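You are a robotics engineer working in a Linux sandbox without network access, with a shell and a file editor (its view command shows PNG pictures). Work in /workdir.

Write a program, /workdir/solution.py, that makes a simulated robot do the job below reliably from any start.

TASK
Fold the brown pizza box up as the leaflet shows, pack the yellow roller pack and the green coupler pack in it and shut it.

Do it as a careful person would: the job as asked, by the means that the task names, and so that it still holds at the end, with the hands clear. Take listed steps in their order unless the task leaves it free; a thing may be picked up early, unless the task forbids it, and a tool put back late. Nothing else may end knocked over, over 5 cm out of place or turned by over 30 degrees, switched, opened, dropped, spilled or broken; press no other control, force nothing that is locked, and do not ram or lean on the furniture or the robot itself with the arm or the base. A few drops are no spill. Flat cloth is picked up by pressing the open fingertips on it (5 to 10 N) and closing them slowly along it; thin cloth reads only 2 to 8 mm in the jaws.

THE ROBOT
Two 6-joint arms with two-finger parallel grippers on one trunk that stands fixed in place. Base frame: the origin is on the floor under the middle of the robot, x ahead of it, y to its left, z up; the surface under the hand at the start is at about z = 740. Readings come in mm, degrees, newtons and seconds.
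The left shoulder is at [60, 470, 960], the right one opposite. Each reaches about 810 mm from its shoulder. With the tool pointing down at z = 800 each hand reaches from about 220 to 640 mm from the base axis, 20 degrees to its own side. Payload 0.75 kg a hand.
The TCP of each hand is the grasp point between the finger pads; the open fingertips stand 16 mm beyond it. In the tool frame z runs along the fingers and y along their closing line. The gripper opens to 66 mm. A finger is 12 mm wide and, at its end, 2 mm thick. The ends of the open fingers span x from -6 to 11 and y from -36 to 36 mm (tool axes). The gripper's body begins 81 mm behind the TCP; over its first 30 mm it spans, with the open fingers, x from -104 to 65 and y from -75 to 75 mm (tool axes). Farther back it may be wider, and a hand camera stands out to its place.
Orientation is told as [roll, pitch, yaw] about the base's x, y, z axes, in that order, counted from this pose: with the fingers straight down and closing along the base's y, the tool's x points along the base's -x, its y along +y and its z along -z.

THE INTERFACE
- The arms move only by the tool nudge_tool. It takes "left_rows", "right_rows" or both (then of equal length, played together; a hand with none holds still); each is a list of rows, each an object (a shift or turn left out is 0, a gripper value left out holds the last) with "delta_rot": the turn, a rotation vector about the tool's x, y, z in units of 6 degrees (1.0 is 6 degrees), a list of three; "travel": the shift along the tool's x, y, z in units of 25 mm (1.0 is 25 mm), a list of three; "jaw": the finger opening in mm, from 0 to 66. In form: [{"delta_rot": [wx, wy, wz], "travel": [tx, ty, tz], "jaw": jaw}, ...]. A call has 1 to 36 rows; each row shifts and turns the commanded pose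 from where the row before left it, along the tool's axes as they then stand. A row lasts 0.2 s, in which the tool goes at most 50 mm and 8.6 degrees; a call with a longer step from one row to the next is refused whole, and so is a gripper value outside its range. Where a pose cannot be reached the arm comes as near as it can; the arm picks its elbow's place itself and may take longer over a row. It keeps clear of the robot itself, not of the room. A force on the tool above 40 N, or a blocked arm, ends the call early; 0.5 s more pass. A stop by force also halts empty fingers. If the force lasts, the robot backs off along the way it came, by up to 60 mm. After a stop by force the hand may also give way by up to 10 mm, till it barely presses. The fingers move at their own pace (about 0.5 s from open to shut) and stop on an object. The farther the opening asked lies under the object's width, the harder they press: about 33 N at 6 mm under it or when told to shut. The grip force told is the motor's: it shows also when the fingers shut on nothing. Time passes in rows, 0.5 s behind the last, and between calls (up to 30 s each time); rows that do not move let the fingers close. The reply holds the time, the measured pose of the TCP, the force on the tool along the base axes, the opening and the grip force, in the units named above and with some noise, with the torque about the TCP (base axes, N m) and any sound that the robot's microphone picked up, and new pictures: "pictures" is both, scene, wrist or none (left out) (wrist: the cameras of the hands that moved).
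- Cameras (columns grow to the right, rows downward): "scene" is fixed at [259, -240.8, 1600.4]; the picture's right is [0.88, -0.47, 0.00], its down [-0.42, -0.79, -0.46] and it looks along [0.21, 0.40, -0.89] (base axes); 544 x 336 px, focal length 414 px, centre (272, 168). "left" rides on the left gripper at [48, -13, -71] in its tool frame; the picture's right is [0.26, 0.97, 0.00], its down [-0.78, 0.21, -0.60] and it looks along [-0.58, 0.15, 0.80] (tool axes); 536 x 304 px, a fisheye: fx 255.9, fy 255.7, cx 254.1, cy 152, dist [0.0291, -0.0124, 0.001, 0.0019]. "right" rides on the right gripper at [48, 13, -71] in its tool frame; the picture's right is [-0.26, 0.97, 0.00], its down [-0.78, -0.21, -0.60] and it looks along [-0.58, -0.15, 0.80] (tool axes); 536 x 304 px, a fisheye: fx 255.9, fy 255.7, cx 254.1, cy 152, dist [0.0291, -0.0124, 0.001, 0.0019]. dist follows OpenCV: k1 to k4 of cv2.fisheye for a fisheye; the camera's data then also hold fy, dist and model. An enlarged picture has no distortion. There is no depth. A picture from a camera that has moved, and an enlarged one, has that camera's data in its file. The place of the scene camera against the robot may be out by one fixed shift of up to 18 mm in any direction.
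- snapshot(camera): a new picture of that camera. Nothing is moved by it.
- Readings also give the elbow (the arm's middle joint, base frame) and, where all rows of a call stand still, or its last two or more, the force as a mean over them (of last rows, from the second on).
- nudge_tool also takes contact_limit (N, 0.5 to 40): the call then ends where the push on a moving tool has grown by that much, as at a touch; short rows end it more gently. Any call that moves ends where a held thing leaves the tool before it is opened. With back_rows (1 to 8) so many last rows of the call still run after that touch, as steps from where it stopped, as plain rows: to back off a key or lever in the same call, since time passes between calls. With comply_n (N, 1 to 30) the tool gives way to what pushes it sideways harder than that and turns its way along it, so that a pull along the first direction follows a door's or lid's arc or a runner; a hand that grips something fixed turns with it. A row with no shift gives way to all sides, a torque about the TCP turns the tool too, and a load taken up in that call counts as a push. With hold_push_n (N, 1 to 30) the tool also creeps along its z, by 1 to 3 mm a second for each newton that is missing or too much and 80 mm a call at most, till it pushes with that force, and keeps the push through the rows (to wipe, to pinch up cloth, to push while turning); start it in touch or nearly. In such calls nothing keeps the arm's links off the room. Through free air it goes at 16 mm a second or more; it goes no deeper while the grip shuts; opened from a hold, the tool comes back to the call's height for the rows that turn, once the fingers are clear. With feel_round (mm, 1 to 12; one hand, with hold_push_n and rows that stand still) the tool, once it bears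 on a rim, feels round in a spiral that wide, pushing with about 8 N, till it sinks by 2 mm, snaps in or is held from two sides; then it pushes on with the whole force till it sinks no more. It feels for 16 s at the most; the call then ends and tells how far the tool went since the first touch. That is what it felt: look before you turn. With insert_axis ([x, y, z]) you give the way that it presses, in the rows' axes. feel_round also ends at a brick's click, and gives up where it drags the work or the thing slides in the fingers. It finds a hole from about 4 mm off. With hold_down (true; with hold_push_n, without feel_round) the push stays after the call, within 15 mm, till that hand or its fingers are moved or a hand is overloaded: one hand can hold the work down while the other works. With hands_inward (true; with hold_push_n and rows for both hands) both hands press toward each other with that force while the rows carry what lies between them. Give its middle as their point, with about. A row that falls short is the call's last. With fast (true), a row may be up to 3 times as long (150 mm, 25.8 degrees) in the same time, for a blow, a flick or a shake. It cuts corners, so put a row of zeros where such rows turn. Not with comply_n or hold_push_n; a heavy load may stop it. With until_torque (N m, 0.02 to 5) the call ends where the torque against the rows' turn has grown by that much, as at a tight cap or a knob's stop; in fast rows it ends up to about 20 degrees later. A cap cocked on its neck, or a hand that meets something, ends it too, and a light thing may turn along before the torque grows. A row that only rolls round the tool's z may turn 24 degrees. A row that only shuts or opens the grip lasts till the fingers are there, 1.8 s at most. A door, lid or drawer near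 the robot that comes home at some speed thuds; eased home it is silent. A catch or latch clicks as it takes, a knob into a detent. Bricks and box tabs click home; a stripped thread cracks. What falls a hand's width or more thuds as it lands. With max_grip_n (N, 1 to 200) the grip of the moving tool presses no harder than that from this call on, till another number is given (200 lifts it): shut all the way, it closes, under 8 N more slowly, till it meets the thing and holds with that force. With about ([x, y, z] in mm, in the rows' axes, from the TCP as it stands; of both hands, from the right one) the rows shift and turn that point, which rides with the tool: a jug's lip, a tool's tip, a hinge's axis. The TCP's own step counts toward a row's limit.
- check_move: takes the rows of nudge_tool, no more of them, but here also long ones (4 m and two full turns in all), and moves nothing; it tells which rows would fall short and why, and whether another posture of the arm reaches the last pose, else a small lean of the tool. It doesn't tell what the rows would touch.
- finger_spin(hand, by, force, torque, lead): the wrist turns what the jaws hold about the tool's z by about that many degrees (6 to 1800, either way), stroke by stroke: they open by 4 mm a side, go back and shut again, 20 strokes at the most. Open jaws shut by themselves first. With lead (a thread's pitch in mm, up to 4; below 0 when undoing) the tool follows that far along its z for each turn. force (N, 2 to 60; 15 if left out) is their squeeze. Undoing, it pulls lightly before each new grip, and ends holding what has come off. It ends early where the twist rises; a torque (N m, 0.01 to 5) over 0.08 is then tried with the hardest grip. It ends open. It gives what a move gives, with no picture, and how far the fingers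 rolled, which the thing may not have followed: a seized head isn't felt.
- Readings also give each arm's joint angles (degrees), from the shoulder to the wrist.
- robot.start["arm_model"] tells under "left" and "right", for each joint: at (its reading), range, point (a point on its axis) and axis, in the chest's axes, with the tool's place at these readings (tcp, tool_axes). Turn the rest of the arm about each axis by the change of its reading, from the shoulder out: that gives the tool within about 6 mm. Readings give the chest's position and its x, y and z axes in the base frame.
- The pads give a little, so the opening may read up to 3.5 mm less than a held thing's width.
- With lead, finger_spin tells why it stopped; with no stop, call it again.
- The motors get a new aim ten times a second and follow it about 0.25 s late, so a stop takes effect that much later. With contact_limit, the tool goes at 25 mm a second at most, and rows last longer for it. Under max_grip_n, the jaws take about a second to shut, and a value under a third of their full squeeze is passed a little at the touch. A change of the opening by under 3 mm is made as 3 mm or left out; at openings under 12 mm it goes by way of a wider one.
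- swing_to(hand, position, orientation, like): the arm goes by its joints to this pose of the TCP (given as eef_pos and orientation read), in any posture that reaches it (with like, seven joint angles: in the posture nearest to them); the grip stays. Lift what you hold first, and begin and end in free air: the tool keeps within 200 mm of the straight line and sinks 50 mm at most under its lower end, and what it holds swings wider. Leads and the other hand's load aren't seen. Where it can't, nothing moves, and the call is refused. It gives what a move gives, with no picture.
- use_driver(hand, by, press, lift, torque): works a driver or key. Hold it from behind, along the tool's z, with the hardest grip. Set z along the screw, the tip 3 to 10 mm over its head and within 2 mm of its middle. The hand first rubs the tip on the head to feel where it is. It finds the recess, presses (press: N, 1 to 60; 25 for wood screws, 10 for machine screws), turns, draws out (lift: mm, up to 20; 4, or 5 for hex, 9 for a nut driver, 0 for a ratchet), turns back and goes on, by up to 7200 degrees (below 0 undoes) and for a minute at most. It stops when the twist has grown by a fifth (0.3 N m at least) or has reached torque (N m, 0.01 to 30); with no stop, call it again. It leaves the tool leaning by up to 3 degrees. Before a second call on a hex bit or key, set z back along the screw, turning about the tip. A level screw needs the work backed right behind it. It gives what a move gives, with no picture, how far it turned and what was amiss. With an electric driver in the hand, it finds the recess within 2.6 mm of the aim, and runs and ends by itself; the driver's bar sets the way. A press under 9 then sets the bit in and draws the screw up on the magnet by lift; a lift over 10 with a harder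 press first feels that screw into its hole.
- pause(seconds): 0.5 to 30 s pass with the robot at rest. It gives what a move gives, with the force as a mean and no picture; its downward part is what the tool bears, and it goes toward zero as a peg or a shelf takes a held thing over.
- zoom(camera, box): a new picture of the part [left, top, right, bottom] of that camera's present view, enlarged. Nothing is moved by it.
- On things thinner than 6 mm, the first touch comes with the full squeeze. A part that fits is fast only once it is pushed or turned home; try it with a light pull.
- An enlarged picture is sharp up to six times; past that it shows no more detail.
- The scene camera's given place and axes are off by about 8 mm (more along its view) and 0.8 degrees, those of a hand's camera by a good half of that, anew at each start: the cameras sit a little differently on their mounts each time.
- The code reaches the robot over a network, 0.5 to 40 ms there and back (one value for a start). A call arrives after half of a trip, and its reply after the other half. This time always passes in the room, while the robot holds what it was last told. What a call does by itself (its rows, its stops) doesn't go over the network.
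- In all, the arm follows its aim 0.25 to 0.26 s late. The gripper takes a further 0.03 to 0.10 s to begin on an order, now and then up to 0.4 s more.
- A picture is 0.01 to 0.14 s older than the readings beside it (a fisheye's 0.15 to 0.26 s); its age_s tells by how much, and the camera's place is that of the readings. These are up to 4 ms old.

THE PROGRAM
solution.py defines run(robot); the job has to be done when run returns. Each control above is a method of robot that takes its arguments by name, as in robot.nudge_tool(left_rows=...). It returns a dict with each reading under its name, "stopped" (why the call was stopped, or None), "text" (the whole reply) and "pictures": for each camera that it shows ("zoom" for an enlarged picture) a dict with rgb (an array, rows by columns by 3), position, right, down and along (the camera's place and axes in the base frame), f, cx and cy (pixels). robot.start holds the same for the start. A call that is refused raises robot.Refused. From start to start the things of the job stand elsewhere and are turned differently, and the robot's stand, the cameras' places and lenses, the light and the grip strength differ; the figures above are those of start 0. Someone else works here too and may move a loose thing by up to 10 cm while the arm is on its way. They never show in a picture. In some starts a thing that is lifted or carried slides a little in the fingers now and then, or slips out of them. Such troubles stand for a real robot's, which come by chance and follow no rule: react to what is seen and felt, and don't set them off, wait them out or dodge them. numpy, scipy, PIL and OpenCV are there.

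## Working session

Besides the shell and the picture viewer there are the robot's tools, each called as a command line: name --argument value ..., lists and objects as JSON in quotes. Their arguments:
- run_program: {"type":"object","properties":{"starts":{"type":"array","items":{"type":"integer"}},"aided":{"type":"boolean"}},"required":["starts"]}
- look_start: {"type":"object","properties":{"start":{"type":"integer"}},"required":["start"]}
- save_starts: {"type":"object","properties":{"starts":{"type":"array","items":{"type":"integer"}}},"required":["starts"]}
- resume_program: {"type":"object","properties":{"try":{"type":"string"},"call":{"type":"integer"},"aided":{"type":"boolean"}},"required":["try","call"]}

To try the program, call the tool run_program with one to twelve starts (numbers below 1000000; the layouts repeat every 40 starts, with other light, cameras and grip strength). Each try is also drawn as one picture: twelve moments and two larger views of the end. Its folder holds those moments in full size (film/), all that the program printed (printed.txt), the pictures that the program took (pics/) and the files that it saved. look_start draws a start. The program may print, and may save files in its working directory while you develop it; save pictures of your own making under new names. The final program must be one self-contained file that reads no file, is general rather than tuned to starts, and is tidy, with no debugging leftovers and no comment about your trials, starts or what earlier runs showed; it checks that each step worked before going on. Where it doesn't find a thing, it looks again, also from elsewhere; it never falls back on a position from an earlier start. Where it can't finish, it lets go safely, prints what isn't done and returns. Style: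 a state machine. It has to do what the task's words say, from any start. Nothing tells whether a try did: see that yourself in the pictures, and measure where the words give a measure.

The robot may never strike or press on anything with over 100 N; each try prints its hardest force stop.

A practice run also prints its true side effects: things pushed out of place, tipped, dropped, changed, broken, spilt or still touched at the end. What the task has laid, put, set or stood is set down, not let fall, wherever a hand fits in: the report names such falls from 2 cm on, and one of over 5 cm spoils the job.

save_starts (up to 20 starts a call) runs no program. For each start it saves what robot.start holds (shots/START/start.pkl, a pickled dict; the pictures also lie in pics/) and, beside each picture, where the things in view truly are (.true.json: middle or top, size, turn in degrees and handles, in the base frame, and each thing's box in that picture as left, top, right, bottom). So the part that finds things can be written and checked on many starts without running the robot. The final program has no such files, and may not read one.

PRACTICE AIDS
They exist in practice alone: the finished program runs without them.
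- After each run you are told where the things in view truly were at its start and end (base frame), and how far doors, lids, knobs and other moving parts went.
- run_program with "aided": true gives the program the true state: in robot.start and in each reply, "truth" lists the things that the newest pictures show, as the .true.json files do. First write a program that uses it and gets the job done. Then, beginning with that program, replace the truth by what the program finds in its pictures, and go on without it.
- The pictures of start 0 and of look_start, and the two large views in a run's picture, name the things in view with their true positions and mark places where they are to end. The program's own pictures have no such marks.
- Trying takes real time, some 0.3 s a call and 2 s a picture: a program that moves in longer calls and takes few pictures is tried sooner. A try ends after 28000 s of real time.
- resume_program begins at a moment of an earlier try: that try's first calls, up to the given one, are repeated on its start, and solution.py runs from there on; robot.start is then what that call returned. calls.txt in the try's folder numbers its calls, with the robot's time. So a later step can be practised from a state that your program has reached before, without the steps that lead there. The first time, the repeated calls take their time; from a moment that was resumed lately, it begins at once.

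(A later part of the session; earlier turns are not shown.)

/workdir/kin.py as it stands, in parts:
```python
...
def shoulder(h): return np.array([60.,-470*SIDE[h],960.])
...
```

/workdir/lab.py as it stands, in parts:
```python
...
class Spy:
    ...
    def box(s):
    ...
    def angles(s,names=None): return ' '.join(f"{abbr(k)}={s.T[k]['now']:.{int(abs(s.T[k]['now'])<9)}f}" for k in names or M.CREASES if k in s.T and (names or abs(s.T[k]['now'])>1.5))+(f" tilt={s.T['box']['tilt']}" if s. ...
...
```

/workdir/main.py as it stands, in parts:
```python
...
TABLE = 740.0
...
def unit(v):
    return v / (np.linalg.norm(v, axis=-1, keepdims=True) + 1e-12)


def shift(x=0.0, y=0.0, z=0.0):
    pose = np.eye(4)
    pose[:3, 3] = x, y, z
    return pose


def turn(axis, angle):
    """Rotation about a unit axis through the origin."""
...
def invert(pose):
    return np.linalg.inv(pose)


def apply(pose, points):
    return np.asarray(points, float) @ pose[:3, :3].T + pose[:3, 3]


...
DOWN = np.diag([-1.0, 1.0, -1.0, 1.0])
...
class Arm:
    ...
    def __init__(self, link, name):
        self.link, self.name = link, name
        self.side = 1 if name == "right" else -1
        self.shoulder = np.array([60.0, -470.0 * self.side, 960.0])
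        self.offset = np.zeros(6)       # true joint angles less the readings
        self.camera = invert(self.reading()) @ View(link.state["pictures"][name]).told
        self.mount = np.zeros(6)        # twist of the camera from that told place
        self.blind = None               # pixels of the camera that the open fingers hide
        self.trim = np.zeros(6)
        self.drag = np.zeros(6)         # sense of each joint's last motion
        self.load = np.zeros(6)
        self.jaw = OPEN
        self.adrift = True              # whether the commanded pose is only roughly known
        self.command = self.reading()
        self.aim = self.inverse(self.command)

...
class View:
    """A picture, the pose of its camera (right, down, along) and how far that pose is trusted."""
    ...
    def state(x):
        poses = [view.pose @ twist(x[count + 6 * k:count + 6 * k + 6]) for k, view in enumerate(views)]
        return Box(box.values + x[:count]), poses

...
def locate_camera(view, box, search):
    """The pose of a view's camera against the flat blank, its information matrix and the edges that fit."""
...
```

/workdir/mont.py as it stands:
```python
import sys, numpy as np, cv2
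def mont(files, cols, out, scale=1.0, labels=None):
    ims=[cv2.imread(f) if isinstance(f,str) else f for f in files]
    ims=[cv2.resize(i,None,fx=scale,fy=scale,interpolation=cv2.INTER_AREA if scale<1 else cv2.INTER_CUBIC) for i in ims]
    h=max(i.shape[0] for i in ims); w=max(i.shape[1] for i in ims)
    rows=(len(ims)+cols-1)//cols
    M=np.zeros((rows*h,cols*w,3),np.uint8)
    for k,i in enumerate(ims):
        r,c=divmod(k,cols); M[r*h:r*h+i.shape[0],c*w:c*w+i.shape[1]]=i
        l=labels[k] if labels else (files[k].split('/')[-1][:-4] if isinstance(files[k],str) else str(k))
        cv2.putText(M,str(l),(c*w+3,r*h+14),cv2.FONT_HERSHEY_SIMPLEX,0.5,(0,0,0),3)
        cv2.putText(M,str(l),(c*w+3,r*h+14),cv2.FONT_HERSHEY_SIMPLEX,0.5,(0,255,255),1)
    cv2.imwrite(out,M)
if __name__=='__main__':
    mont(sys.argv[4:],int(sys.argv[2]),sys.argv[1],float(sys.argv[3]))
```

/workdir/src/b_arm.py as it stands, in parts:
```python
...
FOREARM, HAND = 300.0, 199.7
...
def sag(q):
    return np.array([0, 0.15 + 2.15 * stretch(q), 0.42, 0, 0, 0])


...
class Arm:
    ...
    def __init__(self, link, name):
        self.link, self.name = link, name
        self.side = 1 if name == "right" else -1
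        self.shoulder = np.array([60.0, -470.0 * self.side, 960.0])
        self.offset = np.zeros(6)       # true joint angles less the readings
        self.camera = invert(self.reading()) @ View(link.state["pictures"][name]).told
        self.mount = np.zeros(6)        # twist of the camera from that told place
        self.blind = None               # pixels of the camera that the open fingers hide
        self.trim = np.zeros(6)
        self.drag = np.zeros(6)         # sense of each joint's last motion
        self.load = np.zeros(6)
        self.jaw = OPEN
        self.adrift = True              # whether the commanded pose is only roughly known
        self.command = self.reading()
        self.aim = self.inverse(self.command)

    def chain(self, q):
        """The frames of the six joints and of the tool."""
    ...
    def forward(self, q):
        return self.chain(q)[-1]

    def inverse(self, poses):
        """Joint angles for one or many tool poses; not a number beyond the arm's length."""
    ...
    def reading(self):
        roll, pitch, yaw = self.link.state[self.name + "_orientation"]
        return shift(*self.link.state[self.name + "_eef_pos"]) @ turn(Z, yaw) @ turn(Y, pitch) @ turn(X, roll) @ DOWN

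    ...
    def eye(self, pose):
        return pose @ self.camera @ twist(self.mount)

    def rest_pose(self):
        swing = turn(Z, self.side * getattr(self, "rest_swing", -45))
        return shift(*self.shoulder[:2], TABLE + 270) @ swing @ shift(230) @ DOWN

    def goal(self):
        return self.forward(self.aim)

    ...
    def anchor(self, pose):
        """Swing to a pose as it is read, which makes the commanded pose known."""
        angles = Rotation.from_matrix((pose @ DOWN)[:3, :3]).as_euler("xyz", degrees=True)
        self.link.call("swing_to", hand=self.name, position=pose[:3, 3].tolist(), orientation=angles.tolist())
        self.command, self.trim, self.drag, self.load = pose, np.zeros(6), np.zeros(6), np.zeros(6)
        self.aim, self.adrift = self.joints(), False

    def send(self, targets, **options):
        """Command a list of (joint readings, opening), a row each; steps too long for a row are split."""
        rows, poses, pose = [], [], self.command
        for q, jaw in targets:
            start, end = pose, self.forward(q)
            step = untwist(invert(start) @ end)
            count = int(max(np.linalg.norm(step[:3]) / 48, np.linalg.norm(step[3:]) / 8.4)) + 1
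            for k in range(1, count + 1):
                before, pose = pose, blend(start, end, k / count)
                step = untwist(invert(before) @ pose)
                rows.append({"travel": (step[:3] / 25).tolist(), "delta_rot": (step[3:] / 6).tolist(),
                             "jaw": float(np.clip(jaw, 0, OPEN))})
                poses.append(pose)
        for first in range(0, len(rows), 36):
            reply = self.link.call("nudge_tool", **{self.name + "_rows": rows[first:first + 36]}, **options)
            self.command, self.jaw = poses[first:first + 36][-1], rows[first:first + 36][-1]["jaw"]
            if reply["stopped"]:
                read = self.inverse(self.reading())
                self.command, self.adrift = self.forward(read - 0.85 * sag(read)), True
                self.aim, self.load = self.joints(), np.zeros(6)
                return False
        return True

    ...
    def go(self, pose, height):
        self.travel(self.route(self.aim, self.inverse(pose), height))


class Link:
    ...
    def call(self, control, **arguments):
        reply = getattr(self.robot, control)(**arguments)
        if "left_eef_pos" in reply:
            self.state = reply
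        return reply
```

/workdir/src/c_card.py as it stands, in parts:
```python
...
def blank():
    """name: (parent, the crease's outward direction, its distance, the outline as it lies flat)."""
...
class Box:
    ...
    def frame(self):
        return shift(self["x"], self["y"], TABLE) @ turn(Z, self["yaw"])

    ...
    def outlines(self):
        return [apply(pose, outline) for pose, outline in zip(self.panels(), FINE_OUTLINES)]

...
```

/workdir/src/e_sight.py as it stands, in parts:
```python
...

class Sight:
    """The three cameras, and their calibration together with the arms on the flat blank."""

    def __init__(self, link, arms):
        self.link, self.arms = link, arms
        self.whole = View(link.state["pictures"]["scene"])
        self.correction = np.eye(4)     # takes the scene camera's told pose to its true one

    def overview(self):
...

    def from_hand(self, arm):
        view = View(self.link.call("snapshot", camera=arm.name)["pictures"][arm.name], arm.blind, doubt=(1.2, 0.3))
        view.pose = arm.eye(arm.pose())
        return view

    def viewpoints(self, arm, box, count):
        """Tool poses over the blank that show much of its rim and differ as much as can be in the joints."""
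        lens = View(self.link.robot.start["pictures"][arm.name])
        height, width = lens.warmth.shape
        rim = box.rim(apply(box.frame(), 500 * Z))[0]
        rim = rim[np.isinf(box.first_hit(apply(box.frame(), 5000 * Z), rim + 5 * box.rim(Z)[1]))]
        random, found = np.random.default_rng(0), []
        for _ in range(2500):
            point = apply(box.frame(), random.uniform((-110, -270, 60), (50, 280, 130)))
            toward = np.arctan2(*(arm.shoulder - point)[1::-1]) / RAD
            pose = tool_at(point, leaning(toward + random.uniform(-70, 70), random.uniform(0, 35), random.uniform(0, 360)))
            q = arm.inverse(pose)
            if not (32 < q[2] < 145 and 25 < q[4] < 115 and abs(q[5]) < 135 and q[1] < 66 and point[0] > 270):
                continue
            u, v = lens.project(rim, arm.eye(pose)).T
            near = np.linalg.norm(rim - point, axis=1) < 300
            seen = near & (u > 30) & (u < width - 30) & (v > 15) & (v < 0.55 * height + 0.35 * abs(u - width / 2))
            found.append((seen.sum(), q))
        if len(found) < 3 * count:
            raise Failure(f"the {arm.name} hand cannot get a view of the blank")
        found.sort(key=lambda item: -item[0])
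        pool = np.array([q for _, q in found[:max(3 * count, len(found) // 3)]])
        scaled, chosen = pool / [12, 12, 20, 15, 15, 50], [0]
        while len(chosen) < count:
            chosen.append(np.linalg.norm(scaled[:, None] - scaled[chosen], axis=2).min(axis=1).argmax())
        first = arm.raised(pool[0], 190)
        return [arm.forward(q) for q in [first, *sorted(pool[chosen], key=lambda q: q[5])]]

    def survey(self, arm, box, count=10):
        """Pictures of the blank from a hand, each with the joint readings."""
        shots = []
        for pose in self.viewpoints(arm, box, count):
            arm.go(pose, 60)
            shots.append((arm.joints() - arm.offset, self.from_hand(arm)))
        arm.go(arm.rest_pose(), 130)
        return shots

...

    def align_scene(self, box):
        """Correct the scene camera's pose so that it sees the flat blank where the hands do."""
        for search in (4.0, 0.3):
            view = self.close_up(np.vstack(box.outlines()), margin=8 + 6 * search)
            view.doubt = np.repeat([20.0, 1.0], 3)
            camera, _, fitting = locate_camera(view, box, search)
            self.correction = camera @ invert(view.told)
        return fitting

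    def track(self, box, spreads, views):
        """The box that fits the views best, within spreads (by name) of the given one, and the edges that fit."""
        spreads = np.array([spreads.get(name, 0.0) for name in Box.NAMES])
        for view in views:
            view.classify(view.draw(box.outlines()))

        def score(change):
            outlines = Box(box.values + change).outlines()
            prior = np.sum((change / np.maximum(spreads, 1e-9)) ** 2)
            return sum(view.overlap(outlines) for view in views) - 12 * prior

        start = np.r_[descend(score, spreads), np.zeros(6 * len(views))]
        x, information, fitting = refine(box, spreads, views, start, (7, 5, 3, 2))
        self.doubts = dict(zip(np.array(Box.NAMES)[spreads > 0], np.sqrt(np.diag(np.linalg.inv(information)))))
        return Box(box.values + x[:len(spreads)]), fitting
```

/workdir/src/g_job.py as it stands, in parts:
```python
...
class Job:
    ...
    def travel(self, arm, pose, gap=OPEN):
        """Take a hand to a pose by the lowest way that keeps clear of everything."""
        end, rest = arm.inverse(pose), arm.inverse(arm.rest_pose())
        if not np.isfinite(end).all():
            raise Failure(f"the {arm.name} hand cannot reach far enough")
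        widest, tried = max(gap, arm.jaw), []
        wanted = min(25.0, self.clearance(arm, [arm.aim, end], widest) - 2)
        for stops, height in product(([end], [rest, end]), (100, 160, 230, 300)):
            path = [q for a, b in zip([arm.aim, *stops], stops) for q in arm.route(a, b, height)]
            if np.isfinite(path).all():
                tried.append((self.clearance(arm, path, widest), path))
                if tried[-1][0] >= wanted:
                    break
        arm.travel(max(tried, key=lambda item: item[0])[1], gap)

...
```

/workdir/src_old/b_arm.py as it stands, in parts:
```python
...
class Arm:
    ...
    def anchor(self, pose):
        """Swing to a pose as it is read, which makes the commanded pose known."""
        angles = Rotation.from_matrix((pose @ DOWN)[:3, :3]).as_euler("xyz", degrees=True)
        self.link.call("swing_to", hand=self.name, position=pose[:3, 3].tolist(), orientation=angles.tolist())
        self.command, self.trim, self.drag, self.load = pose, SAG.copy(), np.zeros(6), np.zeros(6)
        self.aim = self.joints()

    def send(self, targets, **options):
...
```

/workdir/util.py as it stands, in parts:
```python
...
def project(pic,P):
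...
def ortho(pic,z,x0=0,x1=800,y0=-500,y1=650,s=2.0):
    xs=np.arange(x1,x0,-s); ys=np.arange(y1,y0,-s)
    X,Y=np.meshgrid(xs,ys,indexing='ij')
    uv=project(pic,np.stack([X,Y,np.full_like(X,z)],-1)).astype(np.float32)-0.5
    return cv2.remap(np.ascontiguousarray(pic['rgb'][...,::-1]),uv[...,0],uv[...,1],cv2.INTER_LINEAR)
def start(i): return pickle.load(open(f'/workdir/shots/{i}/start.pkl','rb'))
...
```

View /workdir/view/m.png

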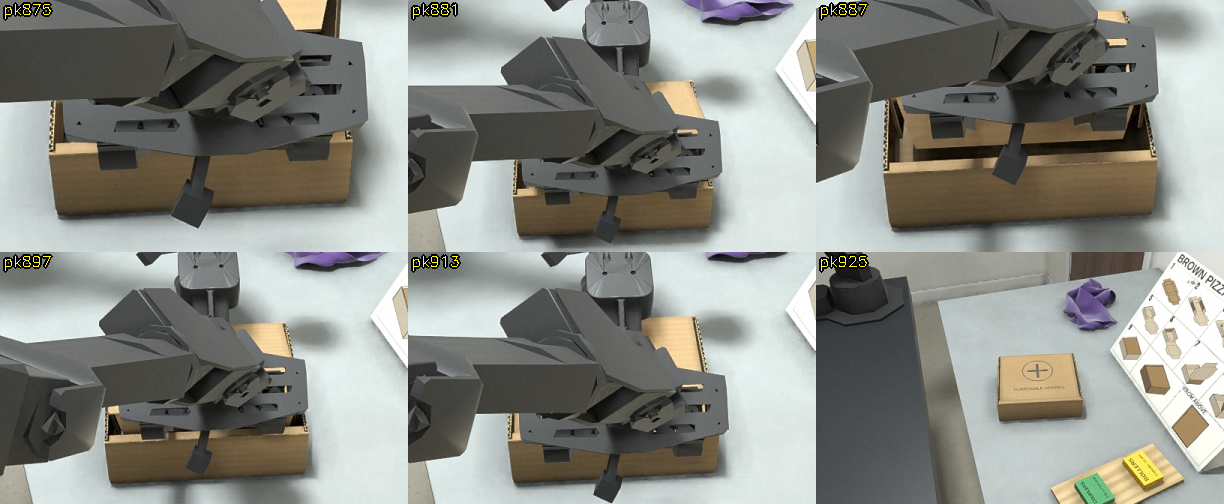

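```bash
cd /workdir; cat util.py; ls shots/0 shots/0/pics; python3 mont.py view/m.png 4 0.72 $(for i in 0 1 2 3 4 5 6 7 8 9 10 11 12 13 14 15; do echo shots/$i/pics/000_scene.png; done); python3 -c "
import json;d=json.load(open('shots/7/pics/000_scene.true.json'))
for t in (d if isinstance(d,list) else d['things']):
    if 'pizza box ' not in t['name']: print(t)"
```

```text
import json, pickle, numpy as np, cv2
from mont import mont
def project(pic,P):
    P=np.asarray(P,float); d=P-np.asarray(pic['position'])
    x=d@np.asarray(pic['right']); y=d@np.asarray(pic['down']); z=d@np.asarray(pic['along'])
    if pic.get('model')=='fisheye':
        r=np.hypot(x,y)+1e-9; th=np.arctan2(r,z); k=pic['dist']
        td=th*(1+k[0]*th**2+k[1]*th**4+k[2]*th**6+k[3]*th**8)
        return np.stack([pic['cx']+pic['f']*td*x/r,pic['cy']+pic['fy']*td*y/r],-1)
    z=np.maximum(z,1e-3)
    return np.stack([pic['cx']+pic['f']*x/z,pic['cy']+pic['f']*y/z],-1)
def ortho(pic,z,x0=0,x1=800,y0=-500,y1=650,s=2.0):
    xs=np.arange(x1,x0,-s); ys=np.arange(y1,y0,-s)
    X,Y=np.meshgrid(xs,ys,indexing='ij')
    uv=project(pic,np.stack([X,Y,np.full_like(X,z)],-1)).astype(np.float32)-0.5
    return cv2.remap(np.ascontiguousarray(pic['rgb'][...,::-1]),uv[...,0],uv[...,1],cv2.INTER_LINEAR)
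def start(i): return pickle.load(open(f'/workdir/shots/{i}/start.pkl','rb'))
def truth(i):
    T={}
    for c in ['scene','left','right']:
        for t in json.load(open(f'/workdir/shots/{i}/pics/000_{c}.true.json'))['things']: T[t['name']]=t
    return T
def loadpic(path):
    p=json.load(open(path[:-4]+'.json')); p={k:(np.array(v) if isinstance(v,list) else v) for k,v in p.items()}
    p['rgb']=cv2.imread(path)[...,::-1].copy(); return p
shots/0:
pics
start.pkl

shots/0/pics:
000_left.json
000_left.png
000_left.true.json
000_right.json
000_right.png
000_right.true.json
000_scene.json
000_scene.png
000_scene.true.json
{'name': 'brown pizza box', 'centre': [351.0, 43.0, 741.0], 'size': [183.0, 163.0, 3.0], 'yaw': 4.0, 'tilt': 0, 'foot_top_z': [740.0, 743.0], 'box': [236, 146, 326, 201]}
{'name': 'yellow roller pack', 'centre': [298.0, -282.0, 757.0], 'size': [70.0, 46.0, 17.0], 'yaw': -107.0, 'tilt': 0, 'foot_top_z': [749.0, 766.0], 'box': [321, 94, 347, 113]}
{'name': 'green coupler pack', 'centre': [403.0, -314.0, 757.0], 'size': [62.0, 50.0, 16.0], 'yaw': -107.0, 'tilt': 0, 'foot_top_z': [749.0, 765.0], 'box': [290, 84, 315, 101]}
{'name': 'small plywood board', 'centre': [350.0, -298.0, 744.0], 'size': [100.0, 240.0, 9.0], 'yaw': -107.0, 'tilt': 0, 'foot_top_z': [740.0, 749.0], 'box': [276, 83, 361, 123]}
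{'name': 'cross coupler', 'centre': [495.0, -485.0, 753.0], 'size': [77.0, 77.0, 26.0], 'yaw': -45.0, 'tilt': 0, 'foot_top_z': [740.0, 765.0], 'box': [279, 62, 300, 72]}
```

View /workdir/view/m.png

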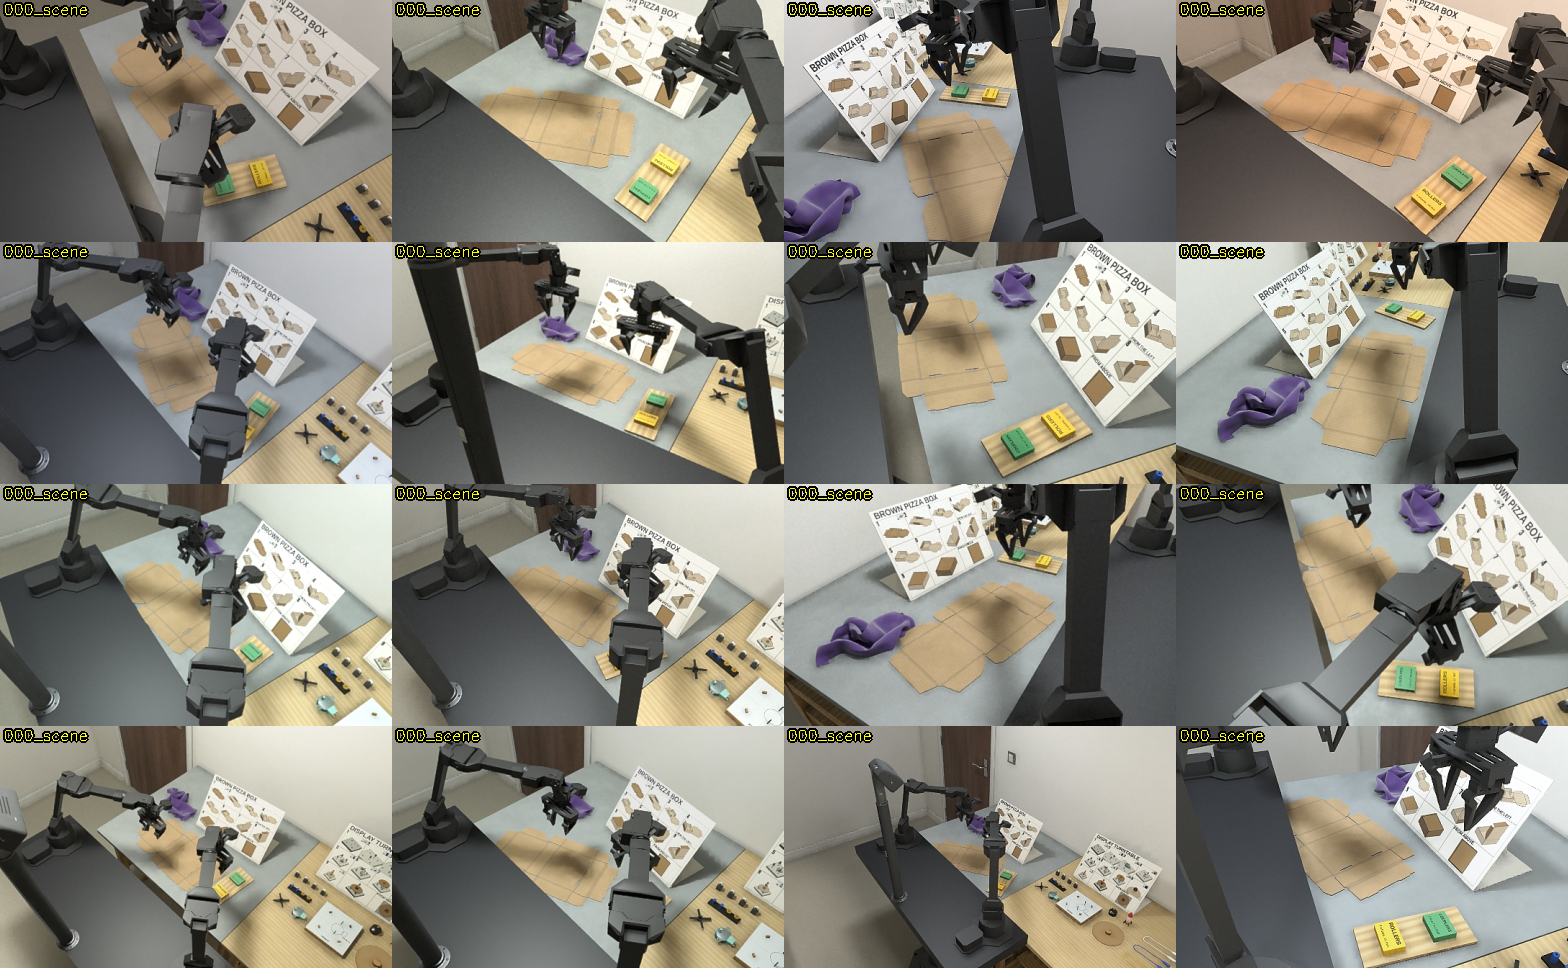

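```bash
cd /workdir; cat > t14.py <<'E'
from util import *
import sys
rows=[]
for i in map(int,sys.argv[1:]):
    s=start(i); ims=[]
    for c in ('scene','left','right'):
        im=ortho(s['pictures'][c],740,x0=100,x1=850,y0=-550,y1=700,s=2.5).copy()
        for x in range(200,801,100): cv2.line(im,(0,int((850-x)/2.5)),(6,int((850-x)/2.5)),(0,0,255))
        for y in range(-500,700,100): cv2.line(im,(int((700-y)/2.5),294),(int((700-y)/2.5),300),(0,0,255),1+2*(y==0))
        cv2.putText(im,str(i),(10,20),0,0.6,(0,255,255),2); ims.append(im)
    rows.append(np.hstack(ims))
cv2.imwrite('view/m.png',np.vstack(rows))
E
python3 t14.py 0 2 7 14
```

```text
(no output)
```

View /workdir/view/m.png

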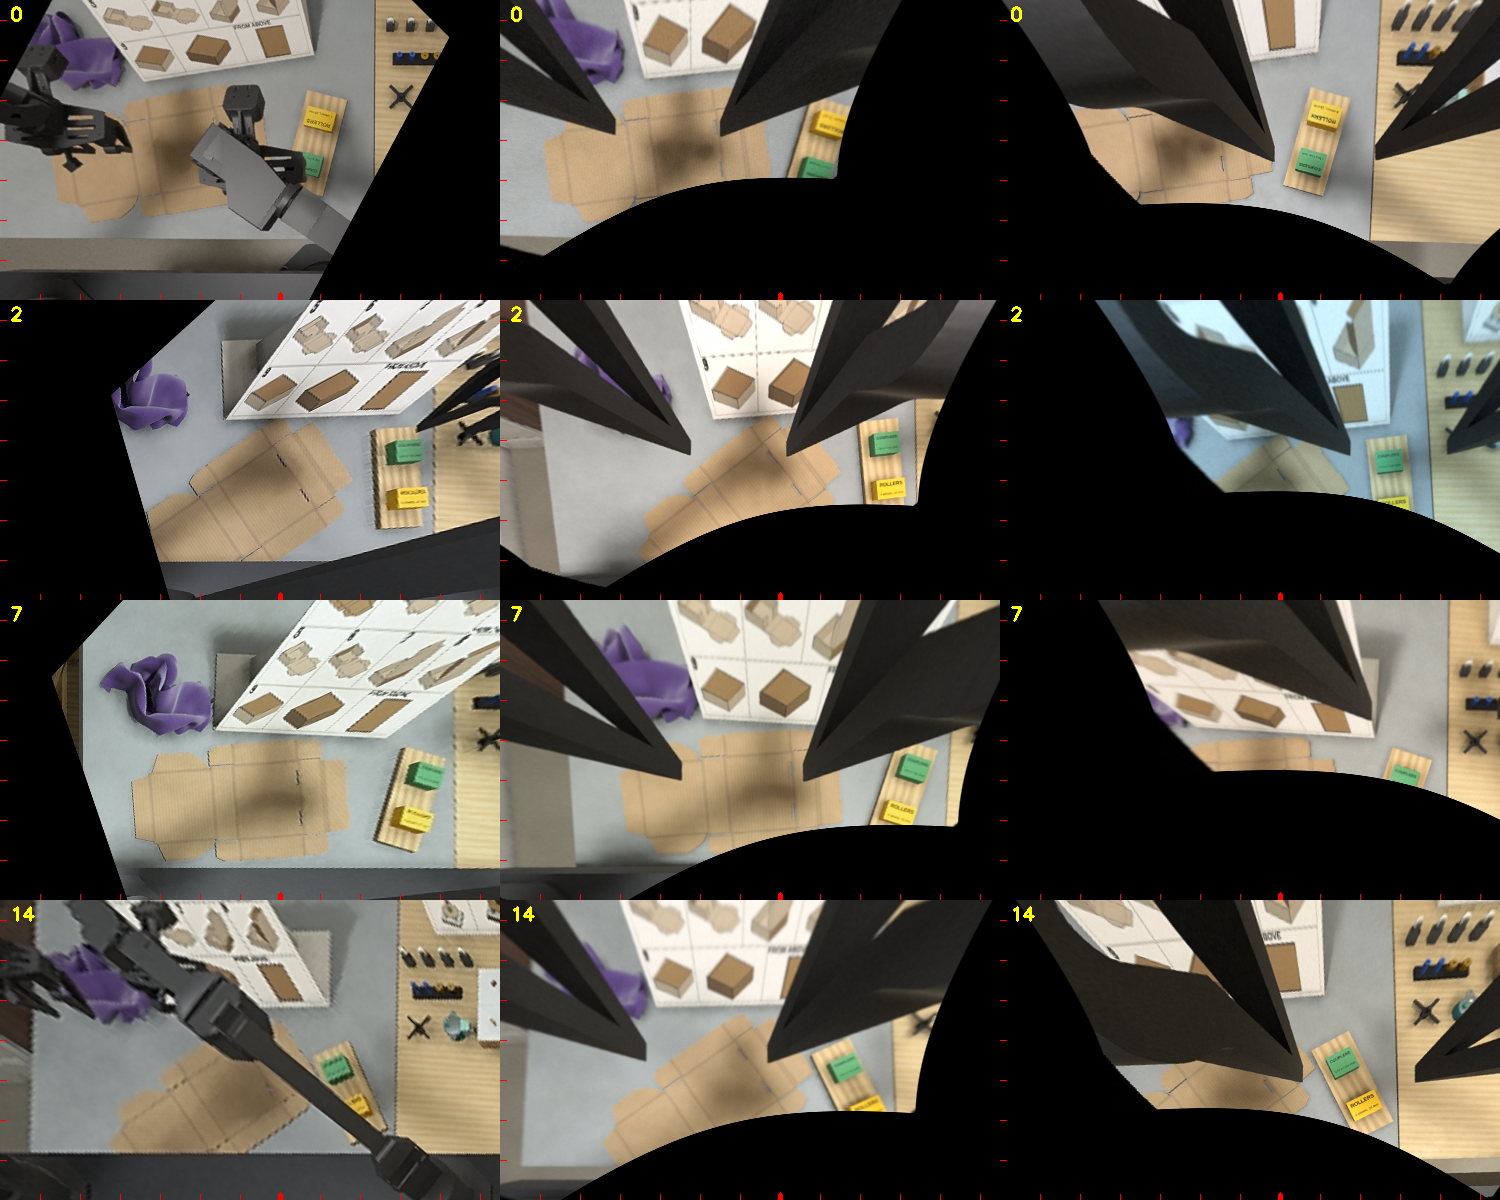

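```bash
cd /workdir; cp -r src src_ctx8; cp steps.py steps_old.py; python3 - <<'E'
s=open('src/b_arm.py').read()
a=s.index('    def rest_pose(self):'); b=s.index('    def goal(self):')
s=s[:a]+s[b:]
s=s.replace('''        self.adrift = True              # whether the commanded pose is only roughly known
''','''        self.rest = None                # where the hand waits, and looks at the work from
''')
s=s.replace('''orientation=angles.tolist())''','''orientation=angles.tolist(),
                       like=list(self.link.state[self.name + "_joint angles"]))''')
s=s.replace('''        self.aim, self.adrift = self.joints(), False
''','''        self.aim = self.joints()
''')
s=s.replace('''self.command, self.adrift = self.forward(read - 0.85 * sag(read)), True''','''self.command = self.forward(read - 0.85 * sag(read))''')
open('src/b_arm.py','w').write(s)

s=open('src/e_sight.py').read()
a=s.index('class Sight:'); b=s.index('    def from_hand(')
s=s[:a]+'''def hidden(eye, points, links, radius=50.0):
    """Which points some links, each a pair of ends, hide from an eye."""
    rays = unit(points - eye)
    spots = np.vstack([np.linspace(a, b, 12) for a, b in links]) - eye
    return (np.linalg.norm(np.cross(rays[:, None], spots), axis=-1) < radius).any(axis=1)


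class Sight:
    """The three cameras, and their calibration together with the arms on the flat blank."""

    WORK = np.mgrid[240:561:40, -120:481:40, TABLE + 20:TABLE + 21].reshape(3, -1).T

    def __init__(self, link, arms):
        self.link, self.arms = link, arms
        self.lenses = {name: View(picture) for name, picture in link.state["pictures"].items()}
        self.fixes = dict.fromkeys(self.lenses, np.eye(4))      # corrections for the cameras, the hands at rest
        for arm in arms:
            arm.rest = self.rest_pose(arm)

    def rest_pose(self, arm):
        """A pose beside the work in which the hand's camera sees it, and the arm hides little from the scene camera."""
        middle, best = np.array([380.0, 170.0, TABLE]), (np.inf,)
        for swing, reach, height, roll in product(range(-30, 81, 10), (200, 260, 320), (400, 450), (0, 180)):
            wrist = apply(shift(*arm.shoulder[:2], TABLE + height) @ turn(Z, -arm.side * swing), reach * X)
            along = unit(middle - wrist)
            right = unit(np.cross(along, Z))
            camera = np.eye(4)
            camera[:3, :3] = np.c_[right, np.cross(along, right), along]
            attitude = (camera @ turn(Z, roll) @ turn(X, -13) @ invert(arm.camera))[:3, :3]
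            pose = shift(*wrist + HAND * attitude[:, 2])
            pose[:3, :3] = attitude
            strain = arm.strain(pose[None])
            if np.isfinite(strain) and pose[2, 3] > TABLE + 270 and 230 < pose[0, 3] < 430:
                joints = [frame[:3, 3] for frame in arm.chain(arm.inverse(pose))]
                share = hidden(self.lenses["scene"].told[:3, 3], self.WORK, zip(joints[1:], joints[2:])).mean()
                inward = max(0.0, 420 + arm.side * (pose[1, 3] - middle[1]))
                best = min(best, (100 * share + strain / 3 + inward / 15 + np.linalg.norm(wrist - middle) / 60, pose.tolist()))
        return np.array(best[1])

    def correction(self, name):
        """The motion that takes a camera's told pose to its true one."""
        for arm in self.arms:
            if arm.name == name:
                return self.fixes[name] @ arm.eye(arm.pose()) @ invert(arm.reading() @ arm.camera)
        return self.fixes[name]

    def overview(self, name="scene"):
        view = View(self.link.call("snapshot", camera=name)["pictures"][name])
        view.pose = self.correction(name) @ view.told
        return view

    def close_up(self, name, points, margin=15):
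        """An enlarged picture that holds these points, from the scene camera or from a hand at rest."""
        lens = self.lenses[name]
        told = {arm.name: arm.reading() @ arm.camera for arm in self.arms}.get(name, lens.told)
        pixels = lens.project(points, self.correction(name) @ told)
        size = np.array(lens.warmth.shape[::-1], float)
        low, high = np.clip([pixels.min(axis=0) - margin, pixels.max(axis=0) + margin], 0, size)
        span = size * np.clip(((high - low) / size).max(), 1 / 6, 1 if name == "scene" else 0.75)
        corner = np.clip((low + high - span) / 2, 0, size - span)
        reply = self.link.call("zoom", camera=name, box=[*corner.tolist(), *(corner + span).tolist()])
        view = View(reply["pictures"]["zoom"], doubt=(0.3, 0.02) if name == "scene" else (0.6, 0.1))
        view.pose = self.correction(name) @ view.told
        return view

'''+s[b:]
s=s.replace('''        lens = View(self.link.robot.start["pictures"][arm.name])
''','''        lens = self.lenses[arm.name]
''')
s=s.replace('''        return [arm.forward(q) for q in [first, *sorted(pool[chosen], key=lambda q: q[5])]]
''','''        return [arm.forward(q) for q in [first, *sorted(pool[chosen], key=lambda q: q[5])]]

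    @staticmethod
    def lookouts(arm):
        """Tool poses from which a hand sees the table's near edge, its middle and its far side."""
        y = {"left": 330, "right": -150}[arm.name]
        return [shift(x, y, TABLE + 220) @ turn(Y, pitch) @ DOWN for x, pitch in ((290, 20), (360, 5), (420, -12))]
''')
s=s.replace('''        shots = []
        for pose in self.viewpoints(arm, box, count):
            arm.go(pose, 60)
            shots.append((arm.joints() - arm.offset, self.from_hand(arm)))
        arm.go(arm.rest_pose(), 130)
''','''        shots = []
        for pose in self.viewpoints(arm, box, count) + self.lookouts(arm):
            arm.go(pose, 60)
            shots.append((arm.joints() - arm.offset, self.from_hand(arm)))
        arm.go(arm.rest, 130)
''')
a=s.index('    def align_scene('); b=s.index('    def track(')
s=s[:a]+'''    def align(self, name, box):
        """Correct a camera's pose so that it sees the flat blank where the hands do; returns the edges that fit."""
        for search in (4.0 if name == "scene" else 1.5, 0.3):
            view = self.close_up(name, np.vstack(box.outlines()), margin=8 + 6 * search)
            view.doubt = np.repeat([20.0, 1.0] if name == "scene" else [2.0, 0.6], 3)
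            camera, _, fitting = locate_camera(view, box, search)
            self.fixes[name] = camera @ invert(view.pose) @ self.fixes[name]
        return fitting

'''+s[b:]
open('src/e_sight.py','w').write(s)
s=open('src/g_job.py').read()
s=s.replace('arm.rest_pose()','arm.rest')
open('src/g_job.py','w').write(s)
E
cat > t15.py <<'E'
from steps import *
import util
class R:
    def __init__(s,i): s.start=util.start(i)
for i in (0,2,5,6,7,10,14,15,21,25,26):
    t=time.time(); job=Job(R(i)); o=[]
    for a in job.arms:
        j=[f[:3,3] for f in a.chain(a.inverse(a.rest))]
        o+=[a.rest[:3,3].round(),a.inverse(a.rest).round(),round(hidden(job.sight.lenses['scene'].told[:3,3],Sight.WORK,zip(j[1:],j[2:])).mean(),2)]
    print(i,job.sight.lenses['scene'].told[:3,3].round(),*o,round(time.time()-t,1))
print([a.strain(np.array(Sight.lookouts(a))) for a in job.arms])
E
python3 t15.py
```

```text
0 [ 259. -241. 1600.] [ 253.  586. 1010.] [ -50.  -17.  121.   21.   90. -140.] 0.0 [ 364. -272. 1011.] [ 20.  -6. 110.  26.  67. -91.] 0.0 0.2
2 [  91.  737. 1342.] [ 378.  349. 1096.] [-10.  -6. 110.  61.  91.  58.] 0.02 [ 364. -273. 1011.] [ 20.  -6. 110.  26.  67. -91.] 0.0 0.2
5 [-445. -363. 1536.] [ 285.  625. 1013.] [ -50.   -6.  110.   21.   93. -145.] 0.0 [ 364. -273. 1011.] [ 20.  -6. 110.  26.  67. -91.] 0.0 0.2
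6 [ 240. -575. 1392.] [ 284.  625. 1013.] [ -50.   -6.  110.   21.   93. -145.] 0.0 [ 277. -397. 1023.] [ -10.  -29.  131.   34.   80. -111.] 0.0 0.2
7 [ 142.  727. 1354.] [ 379.  257. 1067.] [ 10.  -6. 110.  54.  72.  70.] 0.02 [ 364. -273. 1011.] [ 20.  -6. 110.  26.  67. -91.] 0.0 0.2
10 [  71.  709. 1333.] [ 355.  269. 1072.] [ 10. -17. 121.  56.  62.  77.] 0.01 [ 364. -273. 1011.] [ 20.  -6. 110.  26.  68. -91.] 0.0 0.2
14 [ -645. -1304.  2121.] [ 285.  625. 1013.] [ -50.   -6.  110.   21.   93. -145.] 0.0 [ 380. -272. 1111.] [  0.  -3. 117.  82.  87.  51.] 0.19 0.2
15 [ 136. -735. 1332.] [ 285.  625. 1013.] [ -50.   -6.  110.   21.   93. -145.] 0.0 [ 354. -122. 1124.] [ 30.  -6. 110.  76.  53.  72.] 0.0 0.2
21 [ -232. -1438.  2219.] [ 285.  625. 1013.] [ -50.   -6.  110.   21.   93. -145.] 0.0 [ 239. -482. 1030.] [ -40.  -29.  131.   32.   96. -134.] 0.12 0.2
25 [ 250.  736. 1415.] [ 246.  653. 1016.] [ -60.   -6.  110.   21.   97. -151.] 0.0 [ 364. -273. 1011.] [ 20.  -6. 110.  26.  67. -91.] 0.0 0.2
26 [-721. 1304. 2278.] [ 370.  397. 1109.] [-20.  -6. 110.  62.  99.  55.] 0.3 [ 364. -272. 1011.] [ 20.  -6. 110.  26.  67. -91.] 0.0 0.2
[array(0.), array(0.)]
```

```bash
cd /workdir; ls; wc -l src/*.py steps.py lab.py util.py build.py; cat build.py
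```

```text
__pycache__
build.py
cal6.pkl
cal6b.pkl
dev.py
fitlib.py
kin.py
lab.py
log.txt
main.py
mont.py
pics
runs
shots
solution.py
src
src_ctx8
src_old
start0
steps.py
steps_old.py
t1.py
t10.py
t11.py
t12.py
t13.py
t14.py
t15.py
t2.py
t3.py
t4.py
t5.py
t6.py
t7.py
t8.py
t9.py
util.py
view
   84 src/a_geom.py
  263 src/b_arm.py
  149 src/c_card.py
  231 src/d_see.py
  185 src/e_sight.py
  309 src/f_moves.py
  348 src/g_job.py
   94 steps.py
   99 lab.py
   25 util.py
    5 build.py
 1792 total
import glob
def source(skip=()):
    return ''.join(open(f).read() for f in sorted(glob.glob('/workdir/src/[a-y]_*.py')))
if __name__=='__main__':
    open('/workdir/main.py','w').write(source())
```

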